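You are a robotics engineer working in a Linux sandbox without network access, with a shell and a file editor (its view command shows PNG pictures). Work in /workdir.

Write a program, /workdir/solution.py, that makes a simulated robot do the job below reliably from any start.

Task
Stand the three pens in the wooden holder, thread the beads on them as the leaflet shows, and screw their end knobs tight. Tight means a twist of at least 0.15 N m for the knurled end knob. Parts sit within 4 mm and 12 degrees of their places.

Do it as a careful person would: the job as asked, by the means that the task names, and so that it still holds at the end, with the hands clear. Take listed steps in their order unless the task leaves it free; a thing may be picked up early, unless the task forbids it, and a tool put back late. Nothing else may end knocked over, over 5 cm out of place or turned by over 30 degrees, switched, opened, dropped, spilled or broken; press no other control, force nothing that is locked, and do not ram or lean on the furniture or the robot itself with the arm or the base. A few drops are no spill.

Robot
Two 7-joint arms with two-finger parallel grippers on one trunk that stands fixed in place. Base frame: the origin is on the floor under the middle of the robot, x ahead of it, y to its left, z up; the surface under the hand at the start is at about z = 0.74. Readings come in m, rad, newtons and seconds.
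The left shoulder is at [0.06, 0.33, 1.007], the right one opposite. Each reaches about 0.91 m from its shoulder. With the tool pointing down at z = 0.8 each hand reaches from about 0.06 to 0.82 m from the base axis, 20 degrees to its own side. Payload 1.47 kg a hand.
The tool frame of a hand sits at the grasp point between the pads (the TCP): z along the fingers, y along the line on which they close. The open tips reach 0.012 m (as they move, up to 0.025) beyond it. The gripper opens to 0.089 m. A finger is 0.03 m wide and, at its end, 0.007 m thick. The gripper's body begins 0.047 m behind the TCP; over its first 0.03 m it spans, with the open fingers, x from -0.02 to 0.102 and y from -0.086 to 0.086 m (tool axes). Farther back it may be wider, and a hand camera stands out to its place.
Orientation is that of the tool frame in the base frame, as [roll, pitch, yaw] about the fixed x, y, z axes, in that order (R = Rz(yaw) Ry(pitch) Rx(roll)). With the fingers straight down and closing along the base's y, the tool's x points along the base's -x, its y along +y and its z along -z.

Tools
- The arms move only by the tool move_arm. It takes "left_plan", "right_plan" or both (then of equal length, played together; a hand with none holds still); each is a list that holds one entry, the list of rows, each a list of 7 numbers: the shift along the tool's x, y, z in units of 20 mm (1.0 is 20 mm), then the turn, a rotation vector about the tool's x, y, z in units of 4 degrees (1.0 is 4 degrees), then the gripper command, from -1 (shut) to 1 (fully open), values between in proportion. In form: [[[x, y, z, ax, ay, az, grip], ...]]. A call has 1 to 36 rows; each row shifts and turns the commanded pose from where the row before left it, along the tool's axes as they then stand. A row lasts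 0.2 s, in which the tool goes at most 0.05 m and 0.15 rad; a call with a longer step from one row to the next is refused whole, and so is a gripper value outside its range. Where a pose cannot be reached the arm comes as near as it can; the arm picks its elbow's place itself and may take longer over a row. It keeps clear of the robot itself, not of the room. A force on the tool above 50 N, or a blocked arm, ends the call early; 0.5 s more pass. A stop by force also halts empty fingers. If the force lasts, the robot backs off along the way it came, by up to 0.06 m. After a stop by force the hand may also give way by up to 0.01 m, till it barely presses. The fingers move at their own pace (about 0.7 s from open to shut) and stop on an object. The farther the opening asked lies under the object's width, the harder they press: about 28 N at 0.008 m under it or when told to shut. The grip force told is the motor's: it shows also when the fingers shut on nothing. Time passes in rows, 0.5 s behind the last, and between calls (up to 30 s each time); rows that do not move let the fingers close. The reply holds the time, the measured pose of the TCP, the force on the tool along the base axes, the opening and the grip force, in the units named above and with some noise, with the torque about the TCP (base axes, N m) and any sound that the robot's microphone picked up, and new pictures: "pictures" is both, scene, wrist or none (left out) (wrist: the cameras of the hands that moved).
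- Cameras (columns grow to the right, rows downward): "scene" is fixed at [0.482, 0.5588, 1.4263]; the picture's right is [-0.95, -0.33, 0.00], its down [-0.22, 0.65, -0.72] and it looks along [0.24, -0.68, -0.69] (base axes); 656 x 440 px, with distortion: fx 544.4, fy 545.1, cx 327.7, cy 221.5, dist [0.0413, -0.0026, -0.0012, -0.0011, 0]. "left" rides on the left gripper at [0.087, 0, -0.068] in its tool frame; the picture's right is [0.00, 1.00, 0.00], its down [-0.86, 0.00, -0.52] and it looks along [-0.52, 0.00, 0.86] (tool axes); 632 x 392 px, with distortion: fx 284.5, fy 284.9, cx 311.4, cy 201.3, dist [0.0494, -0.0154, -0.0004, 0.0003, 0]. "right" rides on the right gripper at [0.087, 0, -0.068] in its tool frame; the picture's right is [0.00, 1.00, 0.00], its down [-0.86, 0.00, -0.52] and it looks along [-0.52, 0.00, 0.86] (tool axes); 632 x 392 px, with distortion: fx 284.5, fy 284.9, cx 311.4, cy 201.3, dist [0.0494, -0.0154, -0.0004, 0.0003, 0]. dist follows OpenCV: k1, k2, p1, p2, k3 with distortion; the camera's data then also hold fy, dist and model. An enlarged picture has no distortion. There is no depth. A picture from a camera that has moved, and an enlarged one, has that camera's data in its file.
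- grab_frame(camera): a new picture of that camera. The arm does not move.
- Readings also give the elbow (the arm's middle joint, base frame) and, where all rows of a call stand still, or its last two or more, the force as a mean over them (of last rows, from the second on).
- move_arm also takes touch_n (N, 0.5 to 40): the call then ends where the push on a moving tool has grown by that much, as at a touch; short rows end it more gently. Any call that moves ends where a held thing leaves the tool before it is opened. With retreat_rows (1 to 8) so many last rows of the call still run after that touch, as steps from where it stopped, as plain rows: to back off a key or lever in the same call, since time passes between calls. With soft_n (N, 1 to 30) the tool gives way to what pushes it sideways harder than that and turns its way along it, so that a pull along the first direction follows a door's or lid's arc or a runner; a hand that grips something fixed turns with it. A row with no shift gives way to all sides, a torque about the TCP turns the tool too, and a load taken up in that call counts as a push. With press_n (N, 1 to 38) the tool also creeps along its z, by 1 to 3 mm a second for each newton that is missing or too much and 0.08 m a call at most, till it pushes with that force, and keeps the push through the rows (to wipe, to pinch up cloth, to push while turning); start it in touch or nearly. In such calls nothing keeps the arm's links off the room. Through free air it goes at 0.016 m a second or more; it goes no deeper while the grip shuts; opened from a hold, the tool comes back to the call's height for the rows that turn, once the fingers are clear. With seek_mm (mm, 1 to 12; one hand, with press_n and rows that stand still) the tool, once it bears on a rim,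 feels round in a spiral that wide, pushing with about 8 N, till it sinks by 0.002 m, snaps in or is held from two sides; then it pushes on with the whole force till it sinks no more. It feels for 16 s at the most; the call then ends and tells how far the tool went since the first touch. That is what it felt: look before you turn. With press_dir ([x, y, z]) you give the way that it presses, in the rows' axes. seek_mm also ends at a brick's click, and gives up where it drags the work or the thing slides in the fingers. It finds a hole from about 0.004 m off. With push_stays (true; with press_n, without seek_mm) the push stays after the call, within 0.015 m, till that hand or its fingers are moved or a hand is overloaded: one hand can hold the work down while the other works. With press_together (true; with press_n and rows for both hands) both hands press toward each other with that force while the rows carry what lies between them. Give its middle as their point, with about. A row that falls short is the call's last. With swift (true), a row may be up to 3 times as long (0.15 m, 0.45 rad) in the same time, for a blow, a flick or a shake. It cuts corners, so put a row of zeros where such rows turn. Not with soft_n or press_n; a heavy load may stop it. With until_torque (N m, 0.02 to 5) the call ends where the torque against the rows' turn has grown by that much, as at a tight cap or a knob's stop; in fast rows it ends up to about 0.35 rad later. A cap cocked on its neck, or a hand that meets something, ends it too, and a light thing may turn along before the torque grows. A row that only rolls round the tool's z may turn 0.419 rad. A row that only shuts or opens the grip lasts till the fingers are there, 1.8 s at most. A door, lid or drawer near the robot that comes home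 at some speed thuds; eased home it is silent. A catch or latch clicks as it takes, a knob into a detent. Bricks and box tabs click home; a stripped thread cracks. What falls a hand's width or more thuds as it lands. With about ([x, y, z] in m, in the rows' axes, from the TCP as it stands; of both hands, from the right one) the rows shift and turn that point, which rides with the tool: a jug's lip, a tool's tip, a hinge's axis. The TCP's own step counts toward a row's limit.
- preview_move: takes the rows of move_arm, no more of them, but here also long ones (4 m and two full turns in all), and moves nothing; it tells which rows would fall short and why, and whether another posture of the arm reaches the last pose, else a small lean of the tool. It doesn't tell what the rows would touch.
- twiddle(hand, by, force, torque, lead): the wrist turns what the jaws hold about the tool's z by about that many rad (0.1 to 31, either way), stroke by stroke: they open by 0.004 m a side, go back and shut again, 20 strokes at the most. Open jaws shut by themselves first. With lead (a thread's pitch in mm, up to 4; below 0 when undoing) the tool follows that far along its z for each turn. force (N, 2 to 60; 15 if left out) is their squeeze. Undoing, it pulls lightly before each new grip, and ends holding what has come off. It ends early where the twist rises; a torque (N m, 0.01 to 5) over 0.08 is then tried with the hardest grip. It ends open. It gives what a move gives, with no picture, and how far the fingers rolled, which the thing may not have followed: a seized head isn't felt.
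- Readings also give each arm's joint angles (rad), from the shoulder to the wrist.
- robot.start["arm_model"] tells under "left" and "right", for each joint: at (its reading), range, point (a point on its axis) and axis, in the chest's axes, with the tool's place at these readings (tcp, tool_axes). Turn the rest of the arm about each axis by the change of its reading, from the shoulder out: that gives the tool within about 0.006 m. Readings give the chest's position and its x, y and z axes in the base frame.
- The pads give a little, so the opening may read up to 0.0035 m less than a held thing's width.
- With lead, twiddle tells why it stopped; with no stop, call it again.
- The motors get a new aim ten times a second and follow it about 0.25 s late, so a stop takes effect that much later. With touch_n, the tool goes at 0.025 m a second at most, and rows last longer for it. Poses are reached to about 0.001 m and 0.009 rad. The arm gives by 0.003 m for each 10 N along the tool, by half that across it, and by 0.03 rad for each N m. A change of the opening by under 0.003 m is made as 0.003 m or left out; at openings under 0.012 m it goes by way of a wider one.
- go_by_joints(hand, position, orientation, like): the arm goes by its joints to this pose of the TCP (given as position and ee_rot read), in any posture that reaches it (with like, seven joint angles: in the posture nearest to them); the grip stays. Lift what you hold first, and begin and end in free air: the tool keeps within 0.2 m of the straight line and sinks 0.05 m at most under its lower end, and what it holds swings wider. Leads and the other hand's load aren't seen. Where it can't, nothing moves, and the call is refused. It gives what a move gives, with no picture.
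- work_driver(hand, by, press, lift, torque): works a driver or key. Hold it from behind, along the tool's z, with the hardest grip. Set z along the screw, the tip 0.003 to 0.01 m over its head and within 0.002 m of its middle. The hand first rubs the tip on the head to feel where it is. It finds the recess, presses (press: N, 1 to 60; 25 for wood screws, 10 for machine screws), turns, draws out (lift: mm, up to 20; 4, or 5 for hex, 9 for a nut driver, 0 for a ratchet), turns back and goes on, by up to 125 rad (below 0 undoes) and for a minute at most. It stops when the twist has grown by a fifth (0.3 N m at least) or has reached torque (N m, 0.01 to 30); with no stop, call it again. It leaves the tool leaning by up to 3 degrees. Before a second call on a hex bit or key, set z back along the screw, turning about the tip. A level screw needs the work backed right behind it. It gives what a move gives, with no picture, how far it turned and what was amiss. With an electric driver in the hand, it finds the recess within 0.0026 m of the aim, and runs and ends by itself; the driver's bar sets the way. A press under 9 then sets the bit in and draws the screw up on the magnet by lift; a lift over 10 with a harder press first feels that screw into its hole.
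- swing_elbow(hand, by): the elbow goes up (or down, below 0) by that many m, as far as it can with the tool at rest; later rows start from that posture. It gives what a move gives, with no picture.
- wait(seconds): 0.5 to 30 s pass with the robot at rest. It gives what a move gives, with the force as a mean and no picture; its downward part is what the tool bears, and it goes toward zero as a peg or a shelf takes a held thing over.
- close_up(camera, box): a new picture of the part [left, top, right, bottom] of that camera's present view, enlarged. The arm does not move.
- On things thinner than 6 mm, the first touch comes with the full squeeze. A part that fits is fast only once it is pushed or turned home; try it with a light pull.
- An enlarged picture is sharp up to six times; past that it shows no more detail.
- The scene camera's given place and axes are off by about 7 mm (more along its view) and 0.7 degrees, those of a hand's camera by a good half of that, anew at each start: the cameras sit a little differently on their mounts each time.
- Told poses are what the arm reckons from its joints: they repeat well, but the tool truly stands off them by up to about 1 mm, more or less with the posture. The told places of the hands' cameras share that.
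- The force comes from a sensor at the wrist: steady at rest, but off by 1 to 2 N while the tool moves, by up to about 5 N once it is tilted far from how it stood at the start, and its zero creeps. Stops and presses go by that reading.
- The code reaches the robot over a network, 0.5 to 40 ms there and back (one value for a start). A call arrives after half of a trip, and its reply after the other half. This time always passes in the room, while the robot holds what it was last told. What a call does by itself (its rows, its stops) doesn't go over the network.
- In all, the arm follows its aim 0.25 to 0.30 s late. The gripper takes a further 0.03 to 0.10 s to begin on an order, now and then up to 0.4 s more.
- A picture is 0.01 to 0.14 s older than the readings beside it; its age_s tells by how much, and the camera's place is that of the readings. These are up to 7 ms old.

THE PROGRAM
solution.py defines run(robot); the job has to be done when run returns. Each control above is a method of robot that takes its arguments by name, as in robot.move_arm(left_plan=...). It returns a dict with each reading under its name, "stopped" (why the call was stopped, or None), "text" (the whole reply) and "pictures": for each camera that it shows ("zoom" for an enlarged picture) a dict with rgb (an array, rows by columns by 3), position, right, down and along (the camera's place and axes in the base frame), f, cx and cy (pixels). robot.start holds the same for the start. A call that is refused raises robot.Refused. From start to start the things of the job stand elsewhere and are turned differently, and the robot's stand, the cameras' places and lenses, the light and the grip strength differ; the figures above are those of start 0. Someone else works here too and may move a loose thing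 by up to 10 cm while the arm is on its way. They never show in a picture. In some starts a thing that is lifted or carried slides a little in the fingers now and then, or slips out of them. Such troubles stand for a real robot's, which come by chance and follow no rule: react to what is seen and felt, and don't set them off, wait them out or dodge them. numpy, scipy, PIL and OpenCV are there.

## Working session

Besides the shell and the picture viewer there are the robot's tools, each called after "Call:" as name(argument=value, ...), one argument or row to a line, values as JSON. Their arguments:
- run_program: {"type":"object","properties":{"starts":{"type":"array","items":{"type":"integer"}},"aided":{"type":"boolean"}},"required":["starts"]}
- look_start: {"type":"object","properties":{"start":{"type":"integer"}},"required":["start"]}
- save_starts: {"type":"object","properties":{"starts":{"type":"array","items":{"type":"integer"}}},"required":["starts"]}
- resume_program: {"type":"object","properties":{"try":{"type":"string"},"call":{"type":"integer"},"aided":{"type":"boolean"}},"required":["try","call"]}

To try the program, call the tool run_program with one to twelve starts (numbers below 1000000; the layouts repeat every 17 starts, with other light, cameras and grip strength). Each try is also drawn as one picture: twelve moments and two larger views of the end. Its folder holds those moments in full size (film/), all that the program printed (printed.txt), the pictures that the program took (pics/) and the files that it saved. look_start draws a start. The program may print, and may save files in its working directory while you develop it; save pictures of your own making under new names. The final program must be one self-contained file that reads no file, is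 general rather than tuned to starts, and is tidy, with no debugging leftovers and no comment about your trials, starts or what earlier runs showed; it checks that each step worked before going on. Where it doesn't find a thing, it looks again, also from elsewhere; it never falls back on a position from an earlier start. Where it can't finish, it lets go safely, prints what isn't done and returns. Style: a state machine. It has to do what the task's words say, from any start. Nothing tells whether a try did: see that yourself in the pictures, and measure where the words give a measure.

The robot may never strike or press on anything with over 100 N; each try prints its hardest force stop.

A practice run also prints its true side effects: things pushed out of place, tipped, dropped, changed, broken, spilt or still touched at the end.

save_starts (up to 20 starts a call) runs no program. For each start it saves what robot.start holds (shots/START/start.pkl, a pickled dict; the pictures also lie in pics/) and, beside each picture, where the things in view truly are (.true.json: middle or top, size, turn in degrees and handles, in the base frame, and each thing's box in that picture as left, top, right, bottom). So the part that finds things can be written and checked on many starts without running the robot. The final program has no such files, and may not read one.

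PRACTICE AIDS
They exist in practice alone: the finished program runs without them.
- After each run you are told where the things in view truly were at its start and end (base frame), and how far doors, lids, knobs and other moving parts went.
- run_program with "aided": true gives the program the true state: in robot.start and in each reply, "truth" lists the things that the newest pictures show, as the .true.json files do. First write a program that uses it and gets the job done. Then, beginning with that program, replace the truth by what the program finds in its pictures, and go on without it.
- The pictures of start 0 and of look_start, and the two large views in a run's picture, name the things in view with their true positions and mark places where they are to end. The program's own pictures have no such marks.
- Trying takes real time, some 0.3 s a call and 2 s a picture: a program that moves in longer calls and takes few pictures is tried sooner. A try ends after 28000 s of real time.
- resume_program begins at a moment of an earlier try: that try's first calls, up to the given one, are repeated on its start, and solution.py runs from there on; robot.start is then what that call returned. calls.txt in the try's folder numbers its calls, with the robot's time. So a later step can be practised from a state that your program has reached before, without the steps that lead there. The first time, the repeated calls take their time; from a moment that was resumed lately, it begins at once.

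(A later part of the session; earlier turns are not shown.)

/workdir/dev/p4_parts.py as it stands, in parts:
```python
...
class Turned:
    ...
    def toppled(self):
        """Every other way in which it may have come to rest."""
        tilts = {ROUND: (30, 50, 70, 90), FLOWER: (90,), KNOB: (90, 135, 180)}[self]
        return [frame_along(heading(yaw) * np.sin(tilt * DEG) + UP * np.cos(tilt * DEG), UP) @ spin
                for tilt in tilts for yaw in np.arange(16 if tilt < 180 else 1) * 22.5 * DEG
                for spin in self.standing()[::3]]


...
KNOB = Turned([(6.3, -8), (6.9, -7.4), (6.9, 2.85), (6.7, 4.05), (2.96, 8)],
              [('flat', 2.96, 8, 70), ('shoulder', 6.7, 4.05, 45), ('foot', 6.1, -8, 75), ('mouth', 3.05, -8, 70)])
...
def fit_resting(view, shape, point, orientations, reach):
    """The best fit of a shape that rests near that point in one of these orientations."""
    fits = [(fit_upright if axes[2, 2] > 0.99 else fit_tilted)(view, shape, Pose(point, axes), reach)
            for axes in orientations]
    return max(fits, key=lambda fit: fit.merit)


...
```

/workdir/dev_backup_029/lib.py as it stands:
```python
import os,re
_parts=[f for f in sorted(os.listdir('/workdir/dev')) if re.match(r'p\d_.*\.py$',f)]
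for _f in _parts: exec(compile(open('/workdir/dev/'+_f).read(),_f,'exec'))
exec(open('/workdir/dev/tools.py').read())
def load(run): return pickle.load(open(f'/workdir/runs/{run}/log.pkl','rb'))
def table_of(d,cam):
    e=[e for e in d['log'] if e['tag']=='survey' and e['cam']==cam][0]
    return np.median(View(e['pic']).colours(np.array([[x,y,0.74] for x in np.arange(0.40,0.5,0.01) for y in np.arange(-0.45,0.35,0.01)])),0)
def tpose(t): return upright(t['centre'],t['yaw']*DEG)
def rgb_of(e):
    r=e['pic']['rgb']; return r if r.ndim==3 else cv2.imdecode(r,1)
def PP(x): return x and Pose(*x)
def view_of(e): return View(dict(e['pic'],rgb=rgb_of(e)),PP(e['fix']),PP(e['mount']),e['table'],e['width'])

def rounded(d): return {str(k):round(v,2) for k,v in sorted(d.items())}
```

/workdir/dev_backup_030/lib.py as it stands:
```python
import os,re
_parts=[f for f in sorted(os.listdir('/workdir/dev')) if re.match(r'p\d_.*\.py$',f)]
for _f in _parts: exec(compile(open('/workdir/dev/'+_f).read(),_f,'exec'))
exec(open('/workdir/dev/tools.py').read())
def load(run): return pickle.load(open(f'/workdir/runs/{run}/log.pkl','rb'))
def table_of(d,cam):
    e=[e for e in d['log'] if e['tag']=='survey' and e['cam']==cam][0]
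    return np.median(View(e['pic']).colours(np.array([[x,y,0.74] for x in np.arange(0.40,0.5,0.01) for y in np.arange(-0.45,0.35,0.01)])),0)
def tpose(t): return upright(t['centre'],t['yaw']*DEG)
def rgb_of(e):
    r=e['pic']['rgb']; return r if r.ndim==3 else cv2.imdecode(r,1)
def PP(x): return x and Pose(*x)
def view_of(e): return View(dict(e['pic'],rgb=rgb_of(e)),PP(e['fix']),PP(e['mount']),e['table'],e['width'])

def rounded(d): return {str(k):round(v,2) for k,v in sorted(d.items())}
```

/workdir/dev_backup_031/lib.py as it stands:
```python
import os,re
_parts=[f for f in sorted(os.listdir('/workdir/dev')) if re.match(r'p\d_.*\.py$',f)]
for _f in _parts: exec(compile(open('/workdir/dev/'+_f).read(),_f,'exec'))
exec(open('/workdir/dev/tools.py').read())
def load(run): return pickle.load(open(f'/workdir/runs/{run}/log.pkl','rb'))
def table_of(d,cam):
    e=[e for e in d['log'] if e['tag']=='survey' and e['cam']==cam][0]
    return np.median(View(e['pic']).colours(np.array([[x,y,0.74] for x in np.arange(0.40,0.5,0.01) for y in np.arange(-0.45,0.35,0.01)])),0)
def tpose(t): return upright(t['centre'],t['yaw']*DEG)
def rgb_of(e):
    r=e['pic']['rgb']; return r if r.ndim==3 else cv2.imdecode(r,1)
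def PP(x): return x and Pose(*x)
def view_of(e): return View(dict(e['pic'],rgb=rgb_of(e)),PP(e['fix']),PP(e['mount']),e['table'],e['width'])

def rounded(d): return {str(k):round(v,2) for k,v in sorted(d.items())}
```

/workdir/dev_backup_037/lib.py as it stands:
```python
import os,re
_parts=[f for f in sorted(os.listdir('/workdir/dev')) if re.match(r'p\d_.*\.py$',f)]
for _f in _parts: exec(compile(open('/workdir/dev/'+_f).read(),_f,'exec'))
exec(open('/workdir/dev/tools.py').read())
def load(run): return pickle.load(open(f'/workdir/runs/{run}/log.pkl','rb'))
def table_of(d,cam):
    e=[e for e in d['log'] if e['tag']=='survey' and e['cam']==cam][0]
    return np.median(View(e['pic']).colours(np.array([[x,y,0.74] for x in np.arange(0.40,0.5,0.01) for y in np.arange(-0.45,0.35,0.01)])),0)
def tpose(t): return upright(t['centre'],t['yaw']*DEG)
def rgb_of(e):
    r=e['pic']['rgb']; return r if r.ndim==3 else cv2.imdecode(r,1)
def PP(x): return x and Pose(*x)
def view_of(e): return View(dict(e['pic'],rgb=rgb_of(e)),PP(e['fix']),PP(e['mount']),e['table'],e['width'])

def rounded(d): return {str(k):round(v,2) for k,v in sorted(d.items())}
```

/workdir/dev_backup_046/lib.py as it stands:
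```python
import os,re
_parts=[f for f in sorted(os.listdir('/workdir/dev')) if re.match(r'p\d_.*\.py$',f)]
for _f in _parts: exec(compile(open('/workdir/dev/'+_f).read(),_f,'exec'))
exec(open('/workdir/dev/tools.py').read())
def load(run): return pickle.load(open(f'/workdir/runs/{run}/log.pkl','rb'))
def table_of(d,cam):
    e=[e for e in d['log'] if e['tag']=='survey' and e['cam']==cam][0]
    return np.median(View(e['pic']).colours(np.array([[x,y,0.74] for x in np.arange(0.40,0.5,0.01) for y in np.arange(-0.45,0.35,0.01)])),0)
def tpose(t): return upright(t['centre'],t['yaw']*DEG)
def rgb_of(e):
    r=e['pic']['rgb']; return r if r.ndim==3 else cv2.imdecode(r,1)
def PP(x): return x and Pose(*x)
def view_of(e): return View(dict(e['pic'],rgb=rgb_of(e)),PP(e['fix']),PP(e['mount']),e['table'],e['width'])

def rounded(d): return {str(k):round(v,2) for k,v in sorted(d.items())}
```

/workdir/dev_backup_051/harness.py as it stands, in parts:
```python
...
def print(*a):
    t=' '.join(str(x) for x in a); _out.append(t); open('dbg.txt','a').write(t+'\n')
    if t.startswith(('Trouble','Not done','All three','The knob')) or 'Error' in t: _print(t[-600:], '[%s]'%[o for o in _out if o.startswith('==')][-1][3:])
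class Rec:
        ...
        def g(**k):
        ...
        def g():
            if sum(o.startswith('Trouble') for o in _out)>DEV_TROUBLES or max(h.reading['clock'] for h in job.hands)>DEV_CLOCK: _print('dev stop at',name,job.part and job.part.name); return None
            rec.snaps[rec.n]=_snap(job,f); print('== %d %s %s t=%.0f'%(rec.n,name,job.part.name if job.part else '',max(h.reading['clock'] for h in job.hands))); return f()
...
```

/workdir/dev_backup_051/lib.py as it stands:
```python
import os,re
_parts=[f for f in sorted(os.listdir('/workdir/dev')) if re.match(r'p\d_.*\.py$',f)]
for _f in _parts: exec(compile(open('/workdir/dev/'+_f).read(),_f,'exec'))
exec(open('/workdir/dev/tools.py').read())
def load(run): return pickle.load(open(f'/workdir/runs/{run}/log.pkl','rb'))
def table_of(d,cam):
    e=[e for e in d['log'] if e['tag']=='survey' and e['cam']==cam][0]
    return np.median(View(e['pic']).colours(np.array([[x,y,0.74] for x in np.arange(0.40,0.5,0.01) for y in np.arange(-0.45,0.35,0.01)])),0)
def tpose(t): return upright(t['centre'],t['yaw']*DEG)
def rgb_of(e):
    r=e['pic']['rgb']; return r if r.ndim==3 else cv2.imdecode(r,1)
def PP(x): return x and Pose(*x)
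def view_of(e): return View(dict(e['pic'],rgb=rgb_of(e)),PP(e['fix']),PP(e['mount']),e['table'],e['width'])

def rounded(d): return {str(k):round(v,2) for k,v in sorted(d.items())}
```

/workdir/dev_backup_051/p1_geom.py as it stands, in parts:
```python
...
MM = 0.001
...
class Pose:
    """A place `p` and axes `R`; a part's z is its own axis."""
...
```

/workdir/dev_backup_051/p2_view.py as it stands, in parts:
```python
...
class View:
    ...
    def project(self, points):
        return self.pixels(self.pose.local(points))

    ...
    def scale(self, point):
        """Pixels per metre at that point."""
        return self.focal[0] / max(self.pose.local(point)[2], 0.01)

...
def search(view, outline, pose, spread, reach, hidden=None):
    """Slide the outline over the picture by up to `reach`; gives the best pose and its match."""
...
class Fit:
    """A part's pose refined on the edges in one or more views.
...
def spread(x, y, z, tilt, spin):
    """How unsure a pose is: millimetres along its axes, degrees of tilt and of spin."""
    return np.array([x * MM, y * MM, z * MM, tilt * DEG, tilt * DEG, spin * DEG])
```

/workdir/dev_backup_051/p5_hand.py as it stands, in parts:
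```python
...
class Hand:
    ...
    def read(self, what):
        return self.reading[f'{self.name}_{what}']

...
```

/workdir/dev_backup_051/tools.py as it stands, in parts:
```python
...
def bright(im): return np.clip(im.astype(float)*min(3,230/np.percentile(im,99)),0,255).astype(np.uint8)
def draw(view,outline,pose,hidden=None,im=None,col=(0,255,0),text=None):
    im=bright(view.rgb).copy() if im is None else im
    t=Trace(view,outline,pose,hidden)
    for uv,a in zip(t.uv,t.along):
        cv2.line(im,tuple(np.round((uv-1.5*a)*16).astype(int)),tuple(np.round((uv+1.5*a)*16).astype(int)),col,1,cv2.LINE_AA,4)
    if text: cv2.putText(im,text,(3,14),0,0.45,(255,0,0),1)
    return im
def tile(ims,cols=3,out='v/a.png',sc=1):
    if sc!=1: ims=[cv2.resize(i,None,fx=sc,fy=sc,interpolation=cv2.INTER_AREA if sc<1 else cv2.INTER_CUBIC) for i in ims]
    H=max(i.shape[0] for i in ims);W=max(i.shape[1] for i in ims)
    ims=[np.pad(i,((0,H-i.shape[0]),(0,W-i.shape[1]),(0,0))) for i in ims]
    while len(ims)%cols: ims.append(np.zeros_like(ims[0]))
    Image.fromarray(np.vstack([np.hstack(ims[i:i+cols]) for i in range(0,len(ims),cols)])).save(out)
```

```bash
cd /workdir && for r in 22 3024; do echo ==== $r; grep -n "" runs/061_start$r/dbg.txt | sed -n '/DROP/,$p' | grep -v "elbow\|swing" | cut -c1-200 | awk '/purple/ && /==/ {p=1} p' | head -48; done
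```

```text
==== 22
395:== 651 find_part knob of the purple pen t=884
396:   candidate [0.593 0.27  0.752] [(0.16, 17), (0.16, 14), (0.25, 22), (0.3, 15), (0.35, 18), (0.31, 27)] [0.591 0.269 0.751] [-0.089 -0.096 -0.991]
397:   candidate [0.512 0.314 0.752] [(0.11, 12), (0.2, 18), (0.23, 21), (0.31, 16), (0.33, 17), (0.37, 19)] [0.512 0.314 0.752] [1.    0.019 0.006]
398:   candidate [0.555 0.344 0.752] [(0.11, 12), (0.14, 13), (0.15, 14), (0.21, 19), (0.28, 14), (0.29, 14)] [0.553 0.347 0.753] [ 0.73  -0.683  0.005]
399:   candidate [0.41  0.09  0.754] [(0.38, 34), (0.34, 23), (0.43, 39), (0.47, 42), (0.4, 28), (0.52, 36)] [0.402 0.088 0.757] [ 0.568  0.823 -0.014]
400:   candidate [0.504 0.434 0.754] [(0.14, 15), (0.19, 17), (0.2, 18), (0.31, 28), (0.3, 15), (0.27, 19)] [0.513 0.435 0.75 ] [-0.73  -0.049  0.682]
401:   candidate [0.434 0.462 0.754] [(0.12, 11), (0.12, 9), (0.17, 15), (0.2, 18), (0.2, 14), (0.24, 12)] [0.443 0.47  0.751] [-0.48  -0.251  0.841]
402:   candidate [0.624 0.102 0.754] [(0.08, 8), (0.13, 10), (0.13, 12), (0.2, 18), (0.19, 13), (0.2, 14)] [0.624 0.109 0.751] [-0.217 -0.656  0.723]
403:   candidate [0.472 0.344 0.752] [(0.13, 15), (0.16, 15), (0.2, 18), (0.24, 22), (0.32, 16), (0.28, 20)] [0.477 0.347 0.751] [-0.027  0.999  0.029]
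404:   candidate [0.487 0.327 0.752] [(0.18, 19), (0.17, 15), (0.22, 20), (0.29, 26), (0.32, 16), (0.27, 24)] [0.491 0.327 0.751] [-0.383 -0.879  0.284]
405:   candidate [0.519 0.313 0.752] [(0.17, 19), (0.14, 13), (0.26, 24), (0.39, 20), (0.36, 18), (0.26, 24)] [0.516 0.313 0.752] [0.003 0.955 0.295]
406:   candidate [0.408 0.094 0.754] [(0.26, 28), (0.24, 22), (0.55, 49), (0.48, 43), (0.44, 22), (0.57, 40)] [0.397 0.084 0.753] [ 0.006 -0.006  1.   ]
407:   candidate [0.504 0.434 0.754] [(0.18, 20), (0.18, 16), (0.17, 15), (0.33, 30), (0.26, 18), (0.34, 24)] [0.516 0.436 0.749] [-0.759  0.02   0.651]
408:   candidate [0.544 0.102 0.754] [(0.13, 14), (0.13, 11), (0.14, 13), (0.16, 14), (0.19, 13), (0.16, 14)] [0.537 0.09  0.756] [0.079 0.996 0.047]
409:   candidate [0.518 0.412 0.754] [(0.1, 11), (0.13, 12), (0.12, 11), (0.21, 10), (0.31, 15), (0.22, 16)] [0.529 0.414 0.751] [-0.708 -0.665 -0.237]
410:   candidate [0.568 0.464 0.754] [(0.09, 10), (0.07, 5), (0.15, 13), (0.21, 19), (0.14, 10), (0.2, 18)] [0.557 0.467 0.76 ] [-0.488  0.343  0.803]
411:   candidate [0.476 0.372 0.754] [(0.05, 6), (0.12, 10), (0.08, 7), (0.13, 12), (0.13, 6), (0.14, 12)] [0.473 0.369 0.753] [-0.014  0.094 -0.995]
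412:   candidate [0.593 0.269 0.752] [(0.15, 17), (0.15, 14), (0.31, 28), (0.34, 30), (0.33, 16), (0.35, 31)] [0.593 0.269 0.753] [-0.079  0.645 -0.76 ]
413:   candidate [0.649 0.268 0.752] [(0.13, 15), (0.17, 15), (0.33, 29), (0.25, 27), (0.35, 17), (0.27, 24)] [0.648 0.268 0.752] [-0.    -0.001  1.   ]
414:   candidate [0.593 0.124 0.752] [(0.15, 16), (0.16, 14), (0.17, 15), (0.18, 20), (0.23, 11), (0.24, 22)] [0.593 0.124 0.752] [-0.01  -0.496 -0.868]
415:   candidate [0.41  0.09  0.754] [(0.3, 27), (0.33, 23), (0.34, 24), (0.41, 37), (0.41, 21), (0.52, 36)] [0.403 0.087 0.757] [ 0.552  0.833 -0.026]
416:   candidate [0.514 0.246 0.754] [(0.13, 11), (0.09, 7), (0.08, 5), (0.26, 9), (0.3, 11), (0.21, 13)] [0.503 0.254 0.757] [-0.944  0.028  0.33 ]
418:   candidate [ 0.607 -0.161  0.752] [(0.99, 109), (0.64, 57), (0.64, 58)] [ 0.607 -0.163  0.752] [ 0.001 -0.003  1.   ]
419:   candidate [ 0.668 -0.164  0.752] [(0.96, 105), (0.64, 57), (0.57, 51)] [ 0.667 -0.167  0.753] [ 0.003 -0.     1.   ]
420:   candidate [ 0.6   -0.255  0.752] [(0.87, 96), (0.6, 54), (0.69, 62)] [ 0.602 -0.255  0.754] [0.    0.001 1.   ]
421:   candidate [ 0.608 -0.212  0.754] [(0.96, 106), (0.61, 55), (0.46, 41)] [ 0.604 -0.209  0.751] [ 0.005 -0.005  1.   ]
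422:   candidate [ 0.502 -0.212  0.754] [(0.1, 8), (0.07, 6), (0.09, 4), (0.25, 9), (0.18, 9), (0.28, 17)] [ 0.494 -0.206  0.756] [-0.922  0.38   0.079]
423:   candidate [ 0.5   -0.24   0.754] [(0.12, 9), (0.11, 6), (0.08, 4), (0.3, 22), (0.26, 13), (0.28, 18)] [ 0.508 -0.245  0.748] [-0.625  0.029  0.78 ]
424:   candidate [ 0.496 -0.314  0.754] [(0.17, 19), (0.19, 17), (0.13, 12), (0.32, 29), (0.25, 13), (0.24, 22)] [ 0.5   -0.314  0.75 ] [-0.453  0.297  0.84 ]
426:   candidate [0.536 0.361 0.752] [(0.11, 12), (0.12, 11), (0.24, 21), (0.24, 21), (0.26, 13), (0.21, 19)] [0.538 0.364 0.751] [-0.731 -0.407  0.547]
427:   candidate [0.555 0.343 0.752] [(0.13, 15), (0.13, 12), (0.2, 18), (0.26, 24), (0.34, 17), (0.23, 21)] [0.549 0.331 0.753] [-0.333 -0.942  0.038]
428:   candidate [0.509 0.314 0.752] [(0.14, 15), (0.2, 18), (0.23, 20), (0.27, 25), (0.43, 21), (0.36, 18)] [0.517 0.315 0.749] [-0.052 -0.996 -0.075]
429:   candidate [0.404 0.092 0.754] [(0.34, 31), (0.38, 26), (0.54, 49), (0.56, 28), (0.46, 23), (0.59, 42)] [0.401 0.088 0.755] [ 0.553  0.833 -0.001]
430:   candidate [0.506 0.43  0.754] [(0.14, 16), (0.16, 15), (0.2, 18), (0.24, 22), (0.32, 16), (0.22, 20)] [0.515 0.43  0.751] [0.901 0.431 0.047]
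431:   candidate [0.438 0.418 0.754] [(0.1, 11), (0.12, 11), (0.13, 11), (0.22, 19), (0.23, 11), (0.3, 15)] [0.444 0.416 0.751] [-0.107 -0.992 -0.064]
432:   candidate [0.59  0.132 0.754] [(0.14, 16), (0.15, 14), (0.2, 18), (0.27, 24), (0.24, 12), (0.24, 22)] [0.592 0.142 0.753] [ 0.026 -0.994 -0.105]
433:   candidate [0.594 0.1   0.754] [(0.07, 8), (0.16, 10), (0.16, 10), (0.25, 8), (0.18, 13), (0.23, 16)] [0.59  0.091 0.756] [ 0.018  0.983 -0.185]
435:   candidate [ 0.544 -0.203  0.752] [(0.99, 109), (0.66, 59), (0.57, 51)] [ 0.544 -0.205  0.751] [ 0.004 -0.008  1.   ]
436:   candidate [ 0.539 -0.297  0.752] [(0.97, 107), (0.65, 58), (0.56, 50)] [ 0.539 -0.298  0.751] [ 0.005 -0.006  1.   ]
437:   candidate [ 0.539 -0.247  0.752] [(0.48, 53), (0.98, 88), (0.42, 38)] [ 0.541 -0.251  0.75 ] [0.001 0.001 1.   ]
438:   candidate [ 0.604 -0.26   0.754] [(0.86, 95), (0.57, 52), (0.75, 67)] [ 0.601 -0.255  0.754] [0.001 0.005 1.   ]
439:   candidate [ 0.604 -0.212  0.754] [(0.98, 107), (0.59, 53), (0.49, 44)] [ 0.604 -0.209  0.751] [ 0.002 -0.008  1.   ]
440:   candidate [ 0.502 -0.194  0.754] [(0.11, 12), (0.12, 11), (0.12, 11), (0.22, 19), (0.22, 11), (0.2, 18)] [ 0.511 -0.194  0.749] [-0.787 -0.134  0.602]
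441:   candidate [ 0.498 -0.264  0.754] [(0.12, 13), (0.11, 10), (0.15, 13), (0.2, 10), (0.23, 11), (0.17, 15)] [ 0.508 -0.269  0.752] [ 1.    -0.002  0.009]
442:   candidate [ 0.5   -0.23   0.754] [(0.12, 13), (0.09, 8), (0.13, 11), (0.17, 15), (0.26, 13), (0.2, 18)] [ 0.512 -0.228  0.752] [-0.999  0.011  0.034]
444:   candidate [0.397 0.079 0.752] [(0.23, 26), (0.25, 22), (0.4, 36), (0.54, 27), (0.41, 20), (0.48, 43)] [0.396 0.083 0.75 ] [ 0.093  0.146 -0.985]
445:   candidate [0.372 0.065 0.752] [(0.22, 24), (0.22, 19), (0.27, 24), (0.47, 24), (0.4, 20), (0.51, 46)] [0.374 0.064 0.751] [-0.045 -0.521 -0.852]
446:   candidate [0.468 0.376 0.754] [(0.07, 4), (0.16, 10), (0.15, 13), (0.41, 11), (0.42, 14), (0.3, 20)] [0.471 0.38  0.756] [-0.995 -0.008 -0.102]
==== 3024
401:== 666 find_part knob of the purple pen t=890
403:   candidate [0.615 0.309 0.752] [(0.18, 20), (0.16, 15), (0.21, 19), (0.26, 24), (0.35, 18), (0.27, 25)] [0.61  0.304 0.752] [-0.999 -0.049 -0.008]
404:   candidate [0.52  0.394 0.752] [(0.13, 14), (0.19, 17), (0.19, 17), (0.27, 14), (0.36, 18), (0.31, 22)] [0.509 0.4   0.758] [0.679 0.73  0.079]
405:   candidate [0.545 0.322 0.752] [(0.19, 21), (0.21, 19), (0.23, 21), (0.38, 34), (0.4, 20), (0.29, 26)] [0.542 0.322 0.754] [-0.652  0.178  0.737]
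406:   candidate [0.666 0.3   0.754] [(0.13, 11), (0.18, 13), (0.13, 9), (0.46, 12), (0.74, 16), (0.63, 13)] [0.675 0.292 0.753] [0.981 0.007 0.193]
407:   candidate [0.536 0.324 0.754] [(0.18, 20), (0.22, 20), (0.26, 23), (0.33, 30), (0.38, 19), (0.25, 23)] [0.541 0.322 0.751] [-0.523  0.423  0.74 ]
408:   candidate [0.65  0.14  0.754] [(0.09, 10), (0.08, 8), (0.16, 14), (0.2, 10), (0.21, 14), (0.21, 15)] [0.655 0.147 0.75 ] [ 0.027  0.723 -0.69 ]
409:   candidate [0.534 0.296 0.754] [(0.08, 9), (0.11, 10), (0.15, 14), (0.18, 17), (0.23, 12), (0.19, 9)] [0.523 0.293 0.756] [-0.999 -0.01   0.052]
410:   candidate [0.537 0.378 0.752] [(0.17, 19), (0.11, 10), (0.18, 16), (0.28, 25), (0.28, 14), (0.28, 20)] [0.537 0.378 0.752] [-0.602 -0.778  0.178]
411:   candidate [0.522 0.397 0.752] [(0.1, 11), (0.17, 15), (0.18, 17), (0.23, 21), (0.33, 17), (0.28, 20)] [0.513 0.409 0.757] [ 0.904  0.424 -0.05 ]
412:   candidate [0.544 0.321 0.752] [(0.21, 23), (0.24, 22), (0.21, 19), (0.39, 35), (0.38, 19), (0.27, 25)] [0.542 0.322 0.753] [-0.49   0.588  0.643]
413:   candidate [0.574 0.14  0.754] [(0.09, 10), (0.13, 8), (0.19, 13), (0.2, 16), (0.14, 10), (0.16, 14)] [0.578 0.145 0.75 ] [-0.23  -0.383  0.895]
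414:   candidate [0.536 0.324 0.754] [(0.22, 25), (0.21, 18), (0.25, 22), (0.38, 34), (0.39, 19), (0.27, 24)] [0.542 0.323 0.752] [-0.518  0.603  0.607]
415:   candidate [0.532 0.306 0.754] [(0.14, 15), (0.16, 14), (0.14, 12), (0.29, 26), (0.36, 18), (0.27, 24)] [0.544 0.317 0.753] [ 0.999  0.027 -0.026]
416:   candidate [0.264 0.44  0.754] [(0.23, 8), (0.4, 8), (0.18, 13), (0.37, 12), (0.5, 10), (0.4, 14)] [0.255 0.433 0.761] [-0.018  1.     0.004]
417:   candidate [0.532 0.292 0.754] [(0.06, 6), (0.11, 10), (0.04, 3), (0.16, 14), (0.23, 11), (0.25, 12)] [0.522 0.288 0.755] [-0.998 -0.013  0.065]
418:   candidate [0.67  0.308 0.752] [(0.13, 14), (0.21, 19), (0.24, 22), (0.25, 22), (0.25, 13), (0.3, 27)] [0.668 0.307 0.751] [-0.174  0.2   -0.964]
419:   candidate [0.615 0.308 0.752] [(0.15, 17), (0.17, 16), (0.25, 22), (0.27, 24), (0.32, 16), (0.29, 26)] [0.612 0.308 0.752] [-0.194  0.709 -0.678]
420:   candidate [0.672 0.161 0.752] [(0.19, 21), (0.19, 17), (0.22, 20), (0.25, 23), (0.28, 14), (0.29, 26)] [0.671 0.164 0.75 ] [ 0.096 -0.006 -0.995]
421:   candidate [0.62  0.3   0.754] [(0.15, 16), (0.24, 21), (0.25, 23), (0.36, 18), (0.29, 15), (0.38, 19)] [0.612 0.291 0.754] [ 0.276  0.961 -0.016]
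422:   candidate [0.718 0.474 0.754] [(0.2, 13), (0.21, 12), (0.2, 18), (0.29, 19), (0.4, 18), (0.45, 24)] [0.716 0.479 0.757] [-0.734 -0.671  0.106]
423:   candidate [0.674 0.298 0.754] [(0.15, 16), (0.2, 18), (0.24, 21), (0.27, 24), (0.31, 15), (0.28, 25)] [0.668 0.305 0.757] [-0.157  0.252 -0.955]
424:   candidate [0.534 0.294 0.754] [(0.1, 7), (0.12, 10), (0.07, 3), (0.27, 15), (0.31, 12), (0.28, 7)] [0.525 0.297 0.756] [ 0.953 -0.023 -0.303]
425:   candidate [0.536 0.242 0.754] [(0.07, 7), (0.13, 12), (0.07, 4), (0.25, 8), (0.21, 13), (0.22, 15)] [0.524 0.249 0.756] [-0.955  0.283 -0.086]
426:   candidate [0.622 0.17  0.754] [(0.19, 20), (0.17, 15), (0.22, 20), (0.31, 28), (0.36, 18), (0.28, 26)] [0.612 0.178 0.752] [ 0.946 -0.137  0.292]
428:   candidate [ 0.652 -0.118  0.752] [(0.98, 108), (0.58, 52), (0.62, 55)] [ 0.651 -0.121  0.752] [ 0.001 -0.002  1.   ]
429:   candidate [ 0.586 -0.158  0.752] [(0.98, 108), (0.59, 53), (0.55, 50)] [ 0.586 -0.16   0.751] [ 0.007 -0.01   1.   ]
430:   candidate [ 0.575 -0.251  0.752] [(0.96, 106), (0.58, 52), (0.59, 54)] [ 0.576 -0.252  0.752] [ 0.008 -0.005  1.   ]
431:   candidate [ 0.644 -0.216  0.754] [(0.87, 96), (0.56, 50), (0.62, 56)] [ 0.641 -0.213  0.754] [-0.001  0.003  1.   ]
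432:   candidate [ 0.648 -0.17   0.754] [(0.96, 106), (0.6, 54), (0.46, 41)] [ 0.646 -0.167  0.752] [ 0.003 -0.006  1.   ]
433:   candidate [ 0.744 -0.416  0.754] [(0.1, 11), (0.12, 10), (0.17, 15), (0.22, 18), (0.33, 14), (0.27, 13)] [ 0.746 -0.425  0.757] [ 0.995 -0.048  0.084]
434:   candidate [ 0.536 -0.236  0.754] [(0.13, 14), (0.09, 8), (0.12, 11), (0.17, 15), (0.22, 11), (0.18, 13)] [ 0.546 -0.241  0.753] [ 0.999 -0.044 -0.005]
435:   candidate [ 0.608 -0.286  0.754] [(0.11, 12), (0.12, 10), (0.08, 8), (0.17, 16), (0.24, 12), (0.15, 14)] [ 0.619 -0.274  0.75 ] [ 0.424 -0.905  0.036]
437:   candidate [0.531 0.381 0.752] [(0.18, 19), (0.12, 11), (0.2, 18), (0.36, 18), (0.33, 17), (0.29, 20)] [0.541 0.38  0.749] [-0.018  0.94   0.341]
438:   candidate [0.562 0.362 0.752] [(0.15, 16), (0.16, 14), (0.16, 14), (0.32, 16), (0.31, 15), (0.25, 22)] [0.564 0.362 0.752] [0.002 0.936 0.351]
439:   candidate [0.544 0.32  0.752] [(0.2, 22), (0.2, 18), (0.24, 21), (0.35, 31), (0.38, 19), (0.26, 24)] [0.542 0.322 0.753] [-0.589  0.517  0.621]
440:   candidate [0.26  0.154 0.754] [(0.38, 8), (0.43, 9), (0.47, 5), (0.55, 8), (0.56, 9), (0.57, 10)] [0.256 0.163 0.757] [0.009 1.    0.015]
441:   candidate [0.592 0.138 0.754] [(0.11, 12), (0.11, 10), (0.07, 6), (0.19, 14), (0.18, 13), (0.18, 12)] [0.599 0.145 0.75 ] [ 0.397 -0.29   0.871]
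442:   candidate [0.536 0.324 0.754] [(0.17, 19), (0.22, 20), (0.28, 25), (0.33, 30), (0.37, 18), (0.27, 24)] [0.542 0.323 0.752] [-0.07   0.848  0.526]
443:   candidate [0.534 0.284 0.754] [(0.06, 7), (0.1, 9), (0.12, 11), (0.18, 9), (0.23, 12), (0.19, 9)] [0.525 0.287 0.756] [ 0.995 -0.    -0.096]
444:   candidate [0.332 0.025 0.79 ] [(0.14, 13), (0.21, 15), (0.27, 19), (0.38, 19), (0.35, 17), (0.27, 24)] [0.335 0.029 0.784] [-0.651 -0.143  0.745]
446:   candidate [ 0.534 -0.336  0.752] [(0.27, 30), (0.2, 18), (0.25, 23), (0.5, 45), (0.48, 24), (0.47, 23)] [ 0.536 -0.338  0.752] [ 0.227 -0.79   0.57 ]
447:   candidate [ 0.521 -0.352  0.752] [(0.16, 18), (0.21, 19), (0.24, 22), (0.43, 21), (0.41, 20), (0.4, 20)] [ 0.523 -0.354  0.752] [-0.356 -0.846  0.398]
448:   candidate [ 0.542 -0.27   0.752] [(0.19, 21), (0.18, 16), (0.21, 19), (0.34, 31), (0.37, 18), (0.28, 25)] [ 0.537 -0.266  0.755] [-0.789 -0.024  0.614]
449:   candidate [ 0.6   -0.288  0.754] [(0.11, 12), (0.18, 15), (0.16, 15), (0.28, 14), (0.32, 16), (0.29, 14)] [ 0.589 -0.276  0.755] [-0.103 -0.995  0.014]
450:   candidate [ 0.53  -0.022  0.754] [(0.4, 21), (0.54, 18), (0.24, 22), (0.7, 24), (0.64, 19), (0.47, 39)] [ 0.527 -0.017  0.757] [-0.997 -0.072  0.004]
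451:   candidate [ 0.262 -0.138  0.754] [(0.08, 8), (0.19, 13), (0.14, 10), (0.27, 14), (0.32, 15), (0.28, 14)] [ 0.257 -0.128  0.761] [ 0.01  -1.    -0.003]
452:   candidate [ 0.538 -0.194  0.754] [(0.09, 10), (0.12, 11), (0.13, 12), (0.19, 17), (0.25, 13), (0.22, 11)] [ 0.527 -0.193  0.756] [ 0.989 -0.098 -0.112]
```

```bash
cd /workdir && cat dev/show.py; python - <<'EOF'
import pickle
for r in (22,3024,18):
    d=pickle.load(open(f'runs/061_start{r}/log.pkl','rb'))
    L=[(i,e['n'],e['cam'][0],'Z' if 'dist' not in e['pic'] else 'F') for i,e in enumerate(d['log']) if e['part']=='knob of the purple pen']
    print(r,[x for x in L if x[3]=='F'][:11])
EOF
```

```text
exec(open('/workdir/dev/lib.py').read())
d=load(sys.argv[1]); cols=int(sys.argv[2]); sc=float(sys.argv[3])
if len(sys.argv)==4:
    for i,e in enumerate(d['log']): print(i,e['tag'],e['n'],e['cam'],rgb_of(e).shape,round(e['pic']['f']))
    sys.exit()
ims=[]
for a in sys.argv[4:]:
    for i in (range(int(a.split('-')[0]),int(a.split('-')[1])+1) if '-' in a else [int(a)]):
        e=d['log'][i]; im=bright(rgb_of(e)).copy(); cv2.putText(im,f"{i} #{e['n']} {e['tag'].split('/')[-1]} {e.get('part')}",(3,18),0,0.6,(255,0,0),2); ims.append(im)
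tile(ims,cols,sc=sc)
22 [(405, 657, 'l', 'F'), (414, 667, 'l', 'F'), (425, 679, 'l', 'F'), (432, 689, 'r', 'F'), (441, 701, 'l', 'F'), (451, 714, 'r', 'F'), (460, 726, 'l', 'F'), (471, 740, 'r', 'F'), (477, 749, 'l', 'F'), (484, 759, 'r', 'F'), (495, 775, 'l', 'F')]
3024 [(407, 674, 'l', 'F'), (416, 684, 'l', 'F'), (426, 695, 'l', 'F'), (437, 709, 'r', 'F'), (447, 722, 'l', 'F'), (457, 735, 'r', 'F'), (464, 745, 'l', 'F'), (474, 758, 'r', 'F'), (478, 765, 'l', 'F'), (486, 776, 'r', 'F'), (495, 790, 'l', 'F')]
18 [(579, 971, 'l', 'F'), (588, 981, 'l', 'F'), (598, 992, 'l', 'F'), (608, 1005, 'r', 'F'), (614, 1014, 'l', 'F'), (622, 1025, 'r', 'F'), (631, 1037, 'l', 'F'), (640, 1049, 'r', 'F'), (647, 1059, 'l', 'F'), (657, 1072, 'r', 'F'), (668, 1088, 'l', 'F')]
```

```bash
cd /workdir && python dev/show.py 061_start22 3 0.8 405 406 414 415 457 458 459 460 477 && cp v/a.png v/b.png && python dev/show.py 061_start3024 3 0.8 447 457 464 474 478 486
```

```text
(no output)
```

View /workdir/v/b.png

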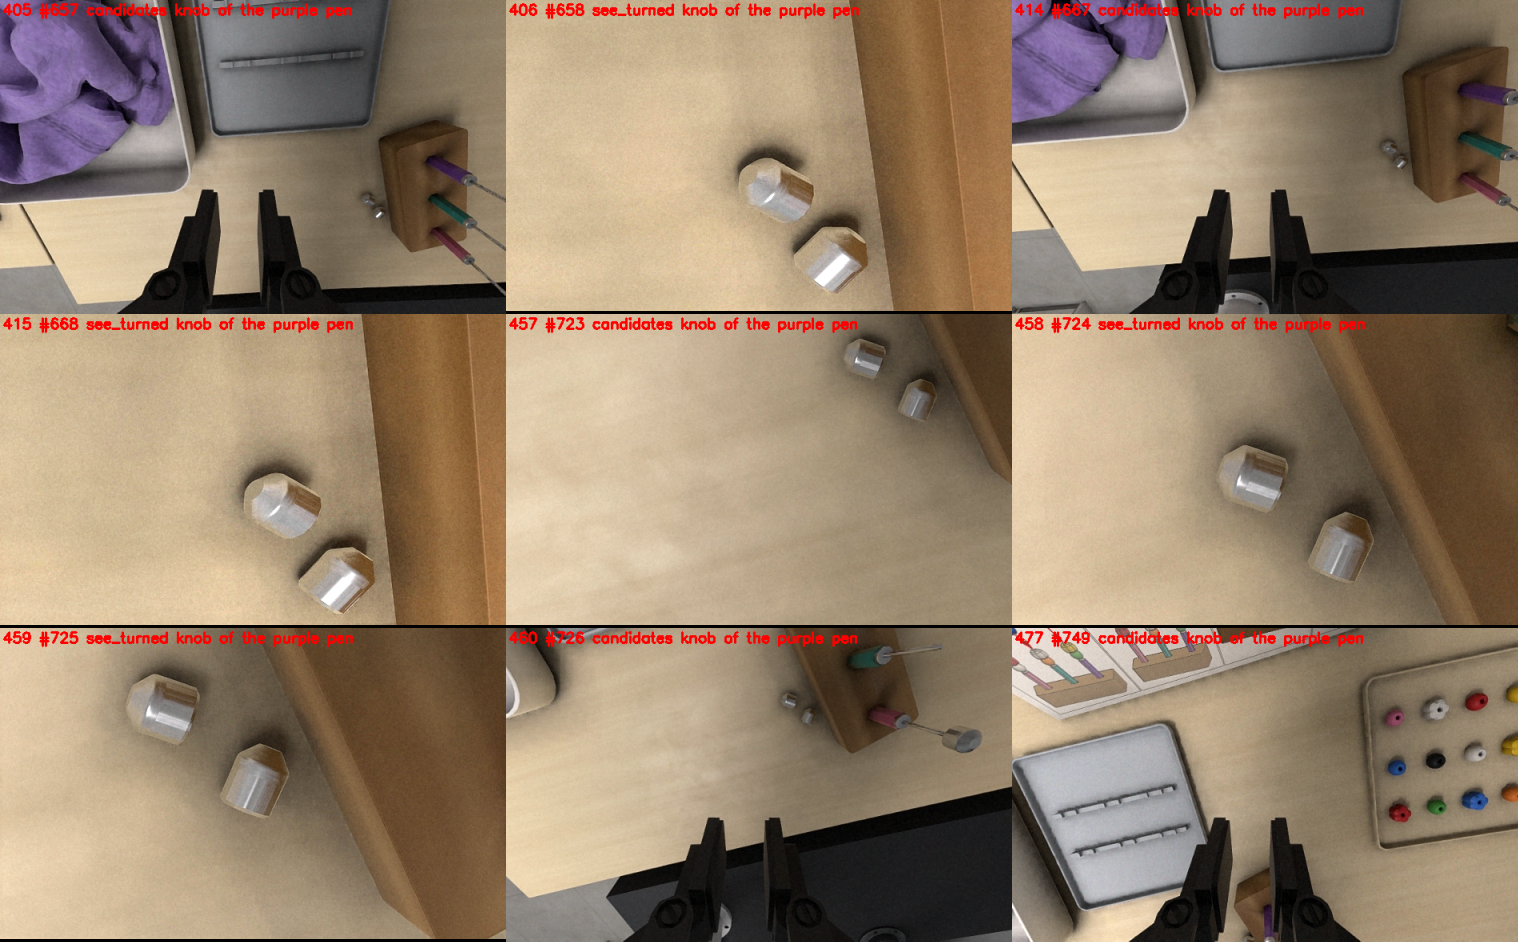

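View /workdir/v/a.png

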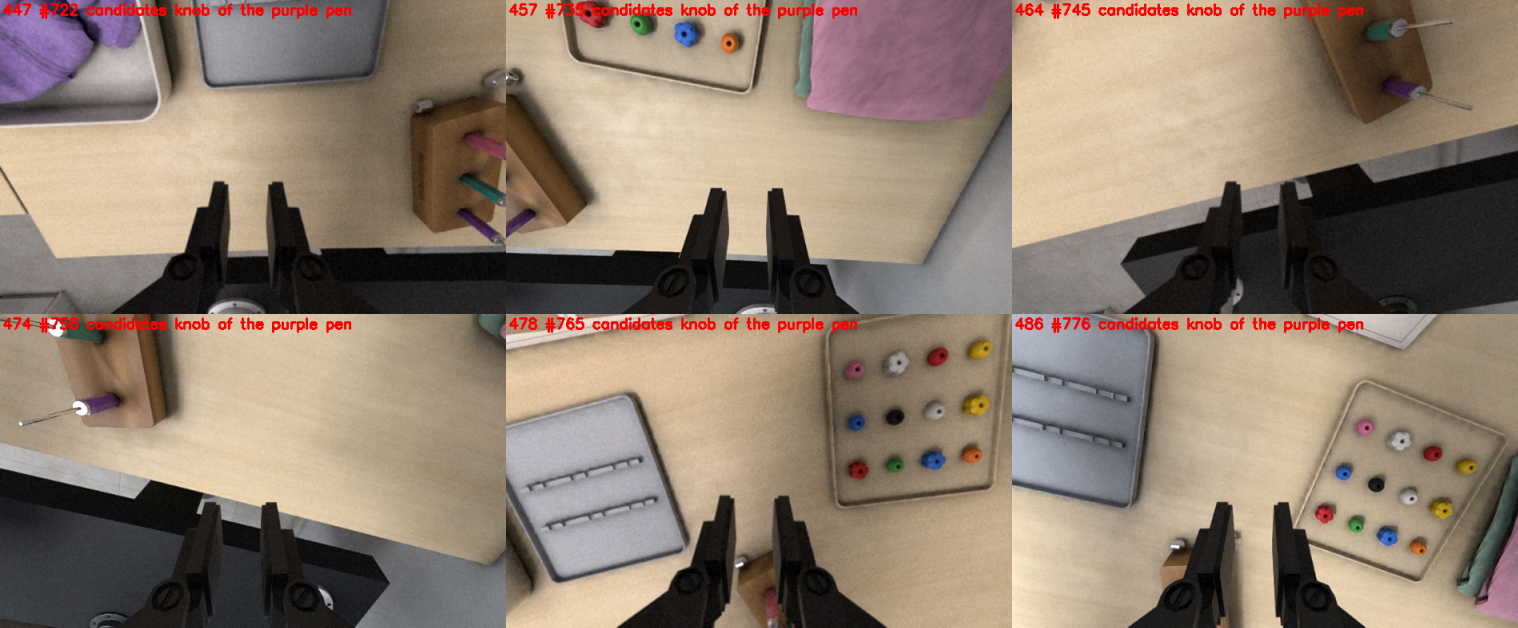

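```bash
cd /workdir && cat > dev/u4.py <<'EOF'
exec(open('/workdir/dev/lib.py').read())
d=load('061_start22')
print([t for t in d['log'][458]['truth'] if t['name'].startswith('knur')][:2])
ims=[]
for i in (406,415,458,459):
    e=d['log'][i]; v=view_of(e)
    im=bright(v.rgb).copy()
    for t in e['truth']:
        if t['name'].startswith('knur') and t['centre'][2]<0.76:
            p=np.array(t['centre'])
            fits=[]
            for R in KNOB.toppled()[:16]:
                pose,_=search(v,KNOB.silhouette,Pose(p,R),spread(2,2,3,0.01,0.01),4*MM)
                fits.append(Fit([v],KNOB.silhouette,pose,spread(1.5,1.5,3,8,0.01),reaches=(12,7,4,3,2)))
            f=max(fits,key=lambda f:f.merit); g=fit_resting(v,KNOB,p,KNOB.toppled(),13*MM)
            print(i,round(v.scale(p)*MM,1),p,t['yaw'],'sil',round(f.match,2),f.pose.p,f.pose.axis,'| cur',round(g.match,2),g.pose.axis,rounded(g.support))
            draw(v,KNOB,f.pose,im=im)
    c=v.project(np.array([0.383,0.072,0.747])).astype(int)
    ims.append(cv2.resize(np.pad(im,((150,150),(150,150),(0,0)))[c[1]+30:c[1]+270,c[0]+20:c[0]+280],None,fx=2.5,fy=2.5))
tile(ims,2)
EOF
python dev/u4.py
```

```text
[{'name': 'knurled end knob', 'centre': [0.362, 0.004, 0.892], 'size': [0.014, 0.014, 0.016], 'yaw': -70.0, 'tilt': 0, 'foot_top_z': [0.884, 0.9]}, {'name': 'knurled end knob', 'centre': [0.395, 0.083, 0.747], 'size': [0.014, 0.014, 0.016], 'yaw': 146.0, 'tilt': 90, 'foot_top_z': [0.739, 0.755]}]
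406 4.7 [0.395 0.083 0.747] 146.0 sil 0.81 [0.395 0.083 0.747] [0.583 0.811 0.048] | cur 0.73 [0.569 0.822 0.027] {'flat': 0.8, 'rim': 0.83}
406 4.6 [0.372 0.062 0.747] 55.0 sil 0.57 [0.372 0.062 0.746] [-0.282 -0.944 -0.173] | cur 0.45 [-0.17  -0.688 -0.705] {'foot': 0.45, 'mouth': 0.45, 'rim': 0.56}
415 4.8 [0.395 0.083 0.747] 146.0 sil 0.83 [0.395 0.083 0.746] [0.582 0.811 0.066] | cur 0.77 [0.56  0.828 0.027] {'flat': 0.88, 'rim': 0.83}
415 4.6 [0.372 0.062 0.747] 55.0 sil 0.56 [0.372 0.062 0.746] [-0.031 -0.984 -0.177] | cur 0.51 [-0.124 -0.683 -0.72 ] {'foot': 0.36, 'mouth': 0.41, 'rim': 0.67}
458 4.8 [0.395 0.083 0.747] 146.0 sil 0.42 [0.396 0.083 0.747] [ 0.581  0.807 -0.103] | cur 0.46 [ 0.398  0.629 -0.667] {'foot': 0.43, 'mouth': 0.51, 'rim': 0.68}
458 4.7 [0.372 0.062 0.747] 55.0 sil 0.53 [0.372 0.063 0.747] [ 0.811 -0.584  0.023] | cur 0.46 [-0.047 -0.541 -0.84 ] {'foot': 0.48, 'mouth': 0.44, 'rim': 0.56}
459 5.0 [0.395 0.083 0.747] 146.0 sil 0.45 [0.396 0.083 0.747] [ 0.551  0.827 -0.113] | cur 0.53 [ 0.476  0.759 -0.444] {'foot': 0.67, 'rim': 0.68}
459 4.9 [0.372 0.062 0.747] 55.0 sil 0.49 [0.372 0.063 0.747] [ 0.813 -0.582  0.026] | cur 0.44 [-0.074 -0.518 -0.852] {'foot': 0.6, 'mouth': 0.41, 'rim': 0.6}
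```

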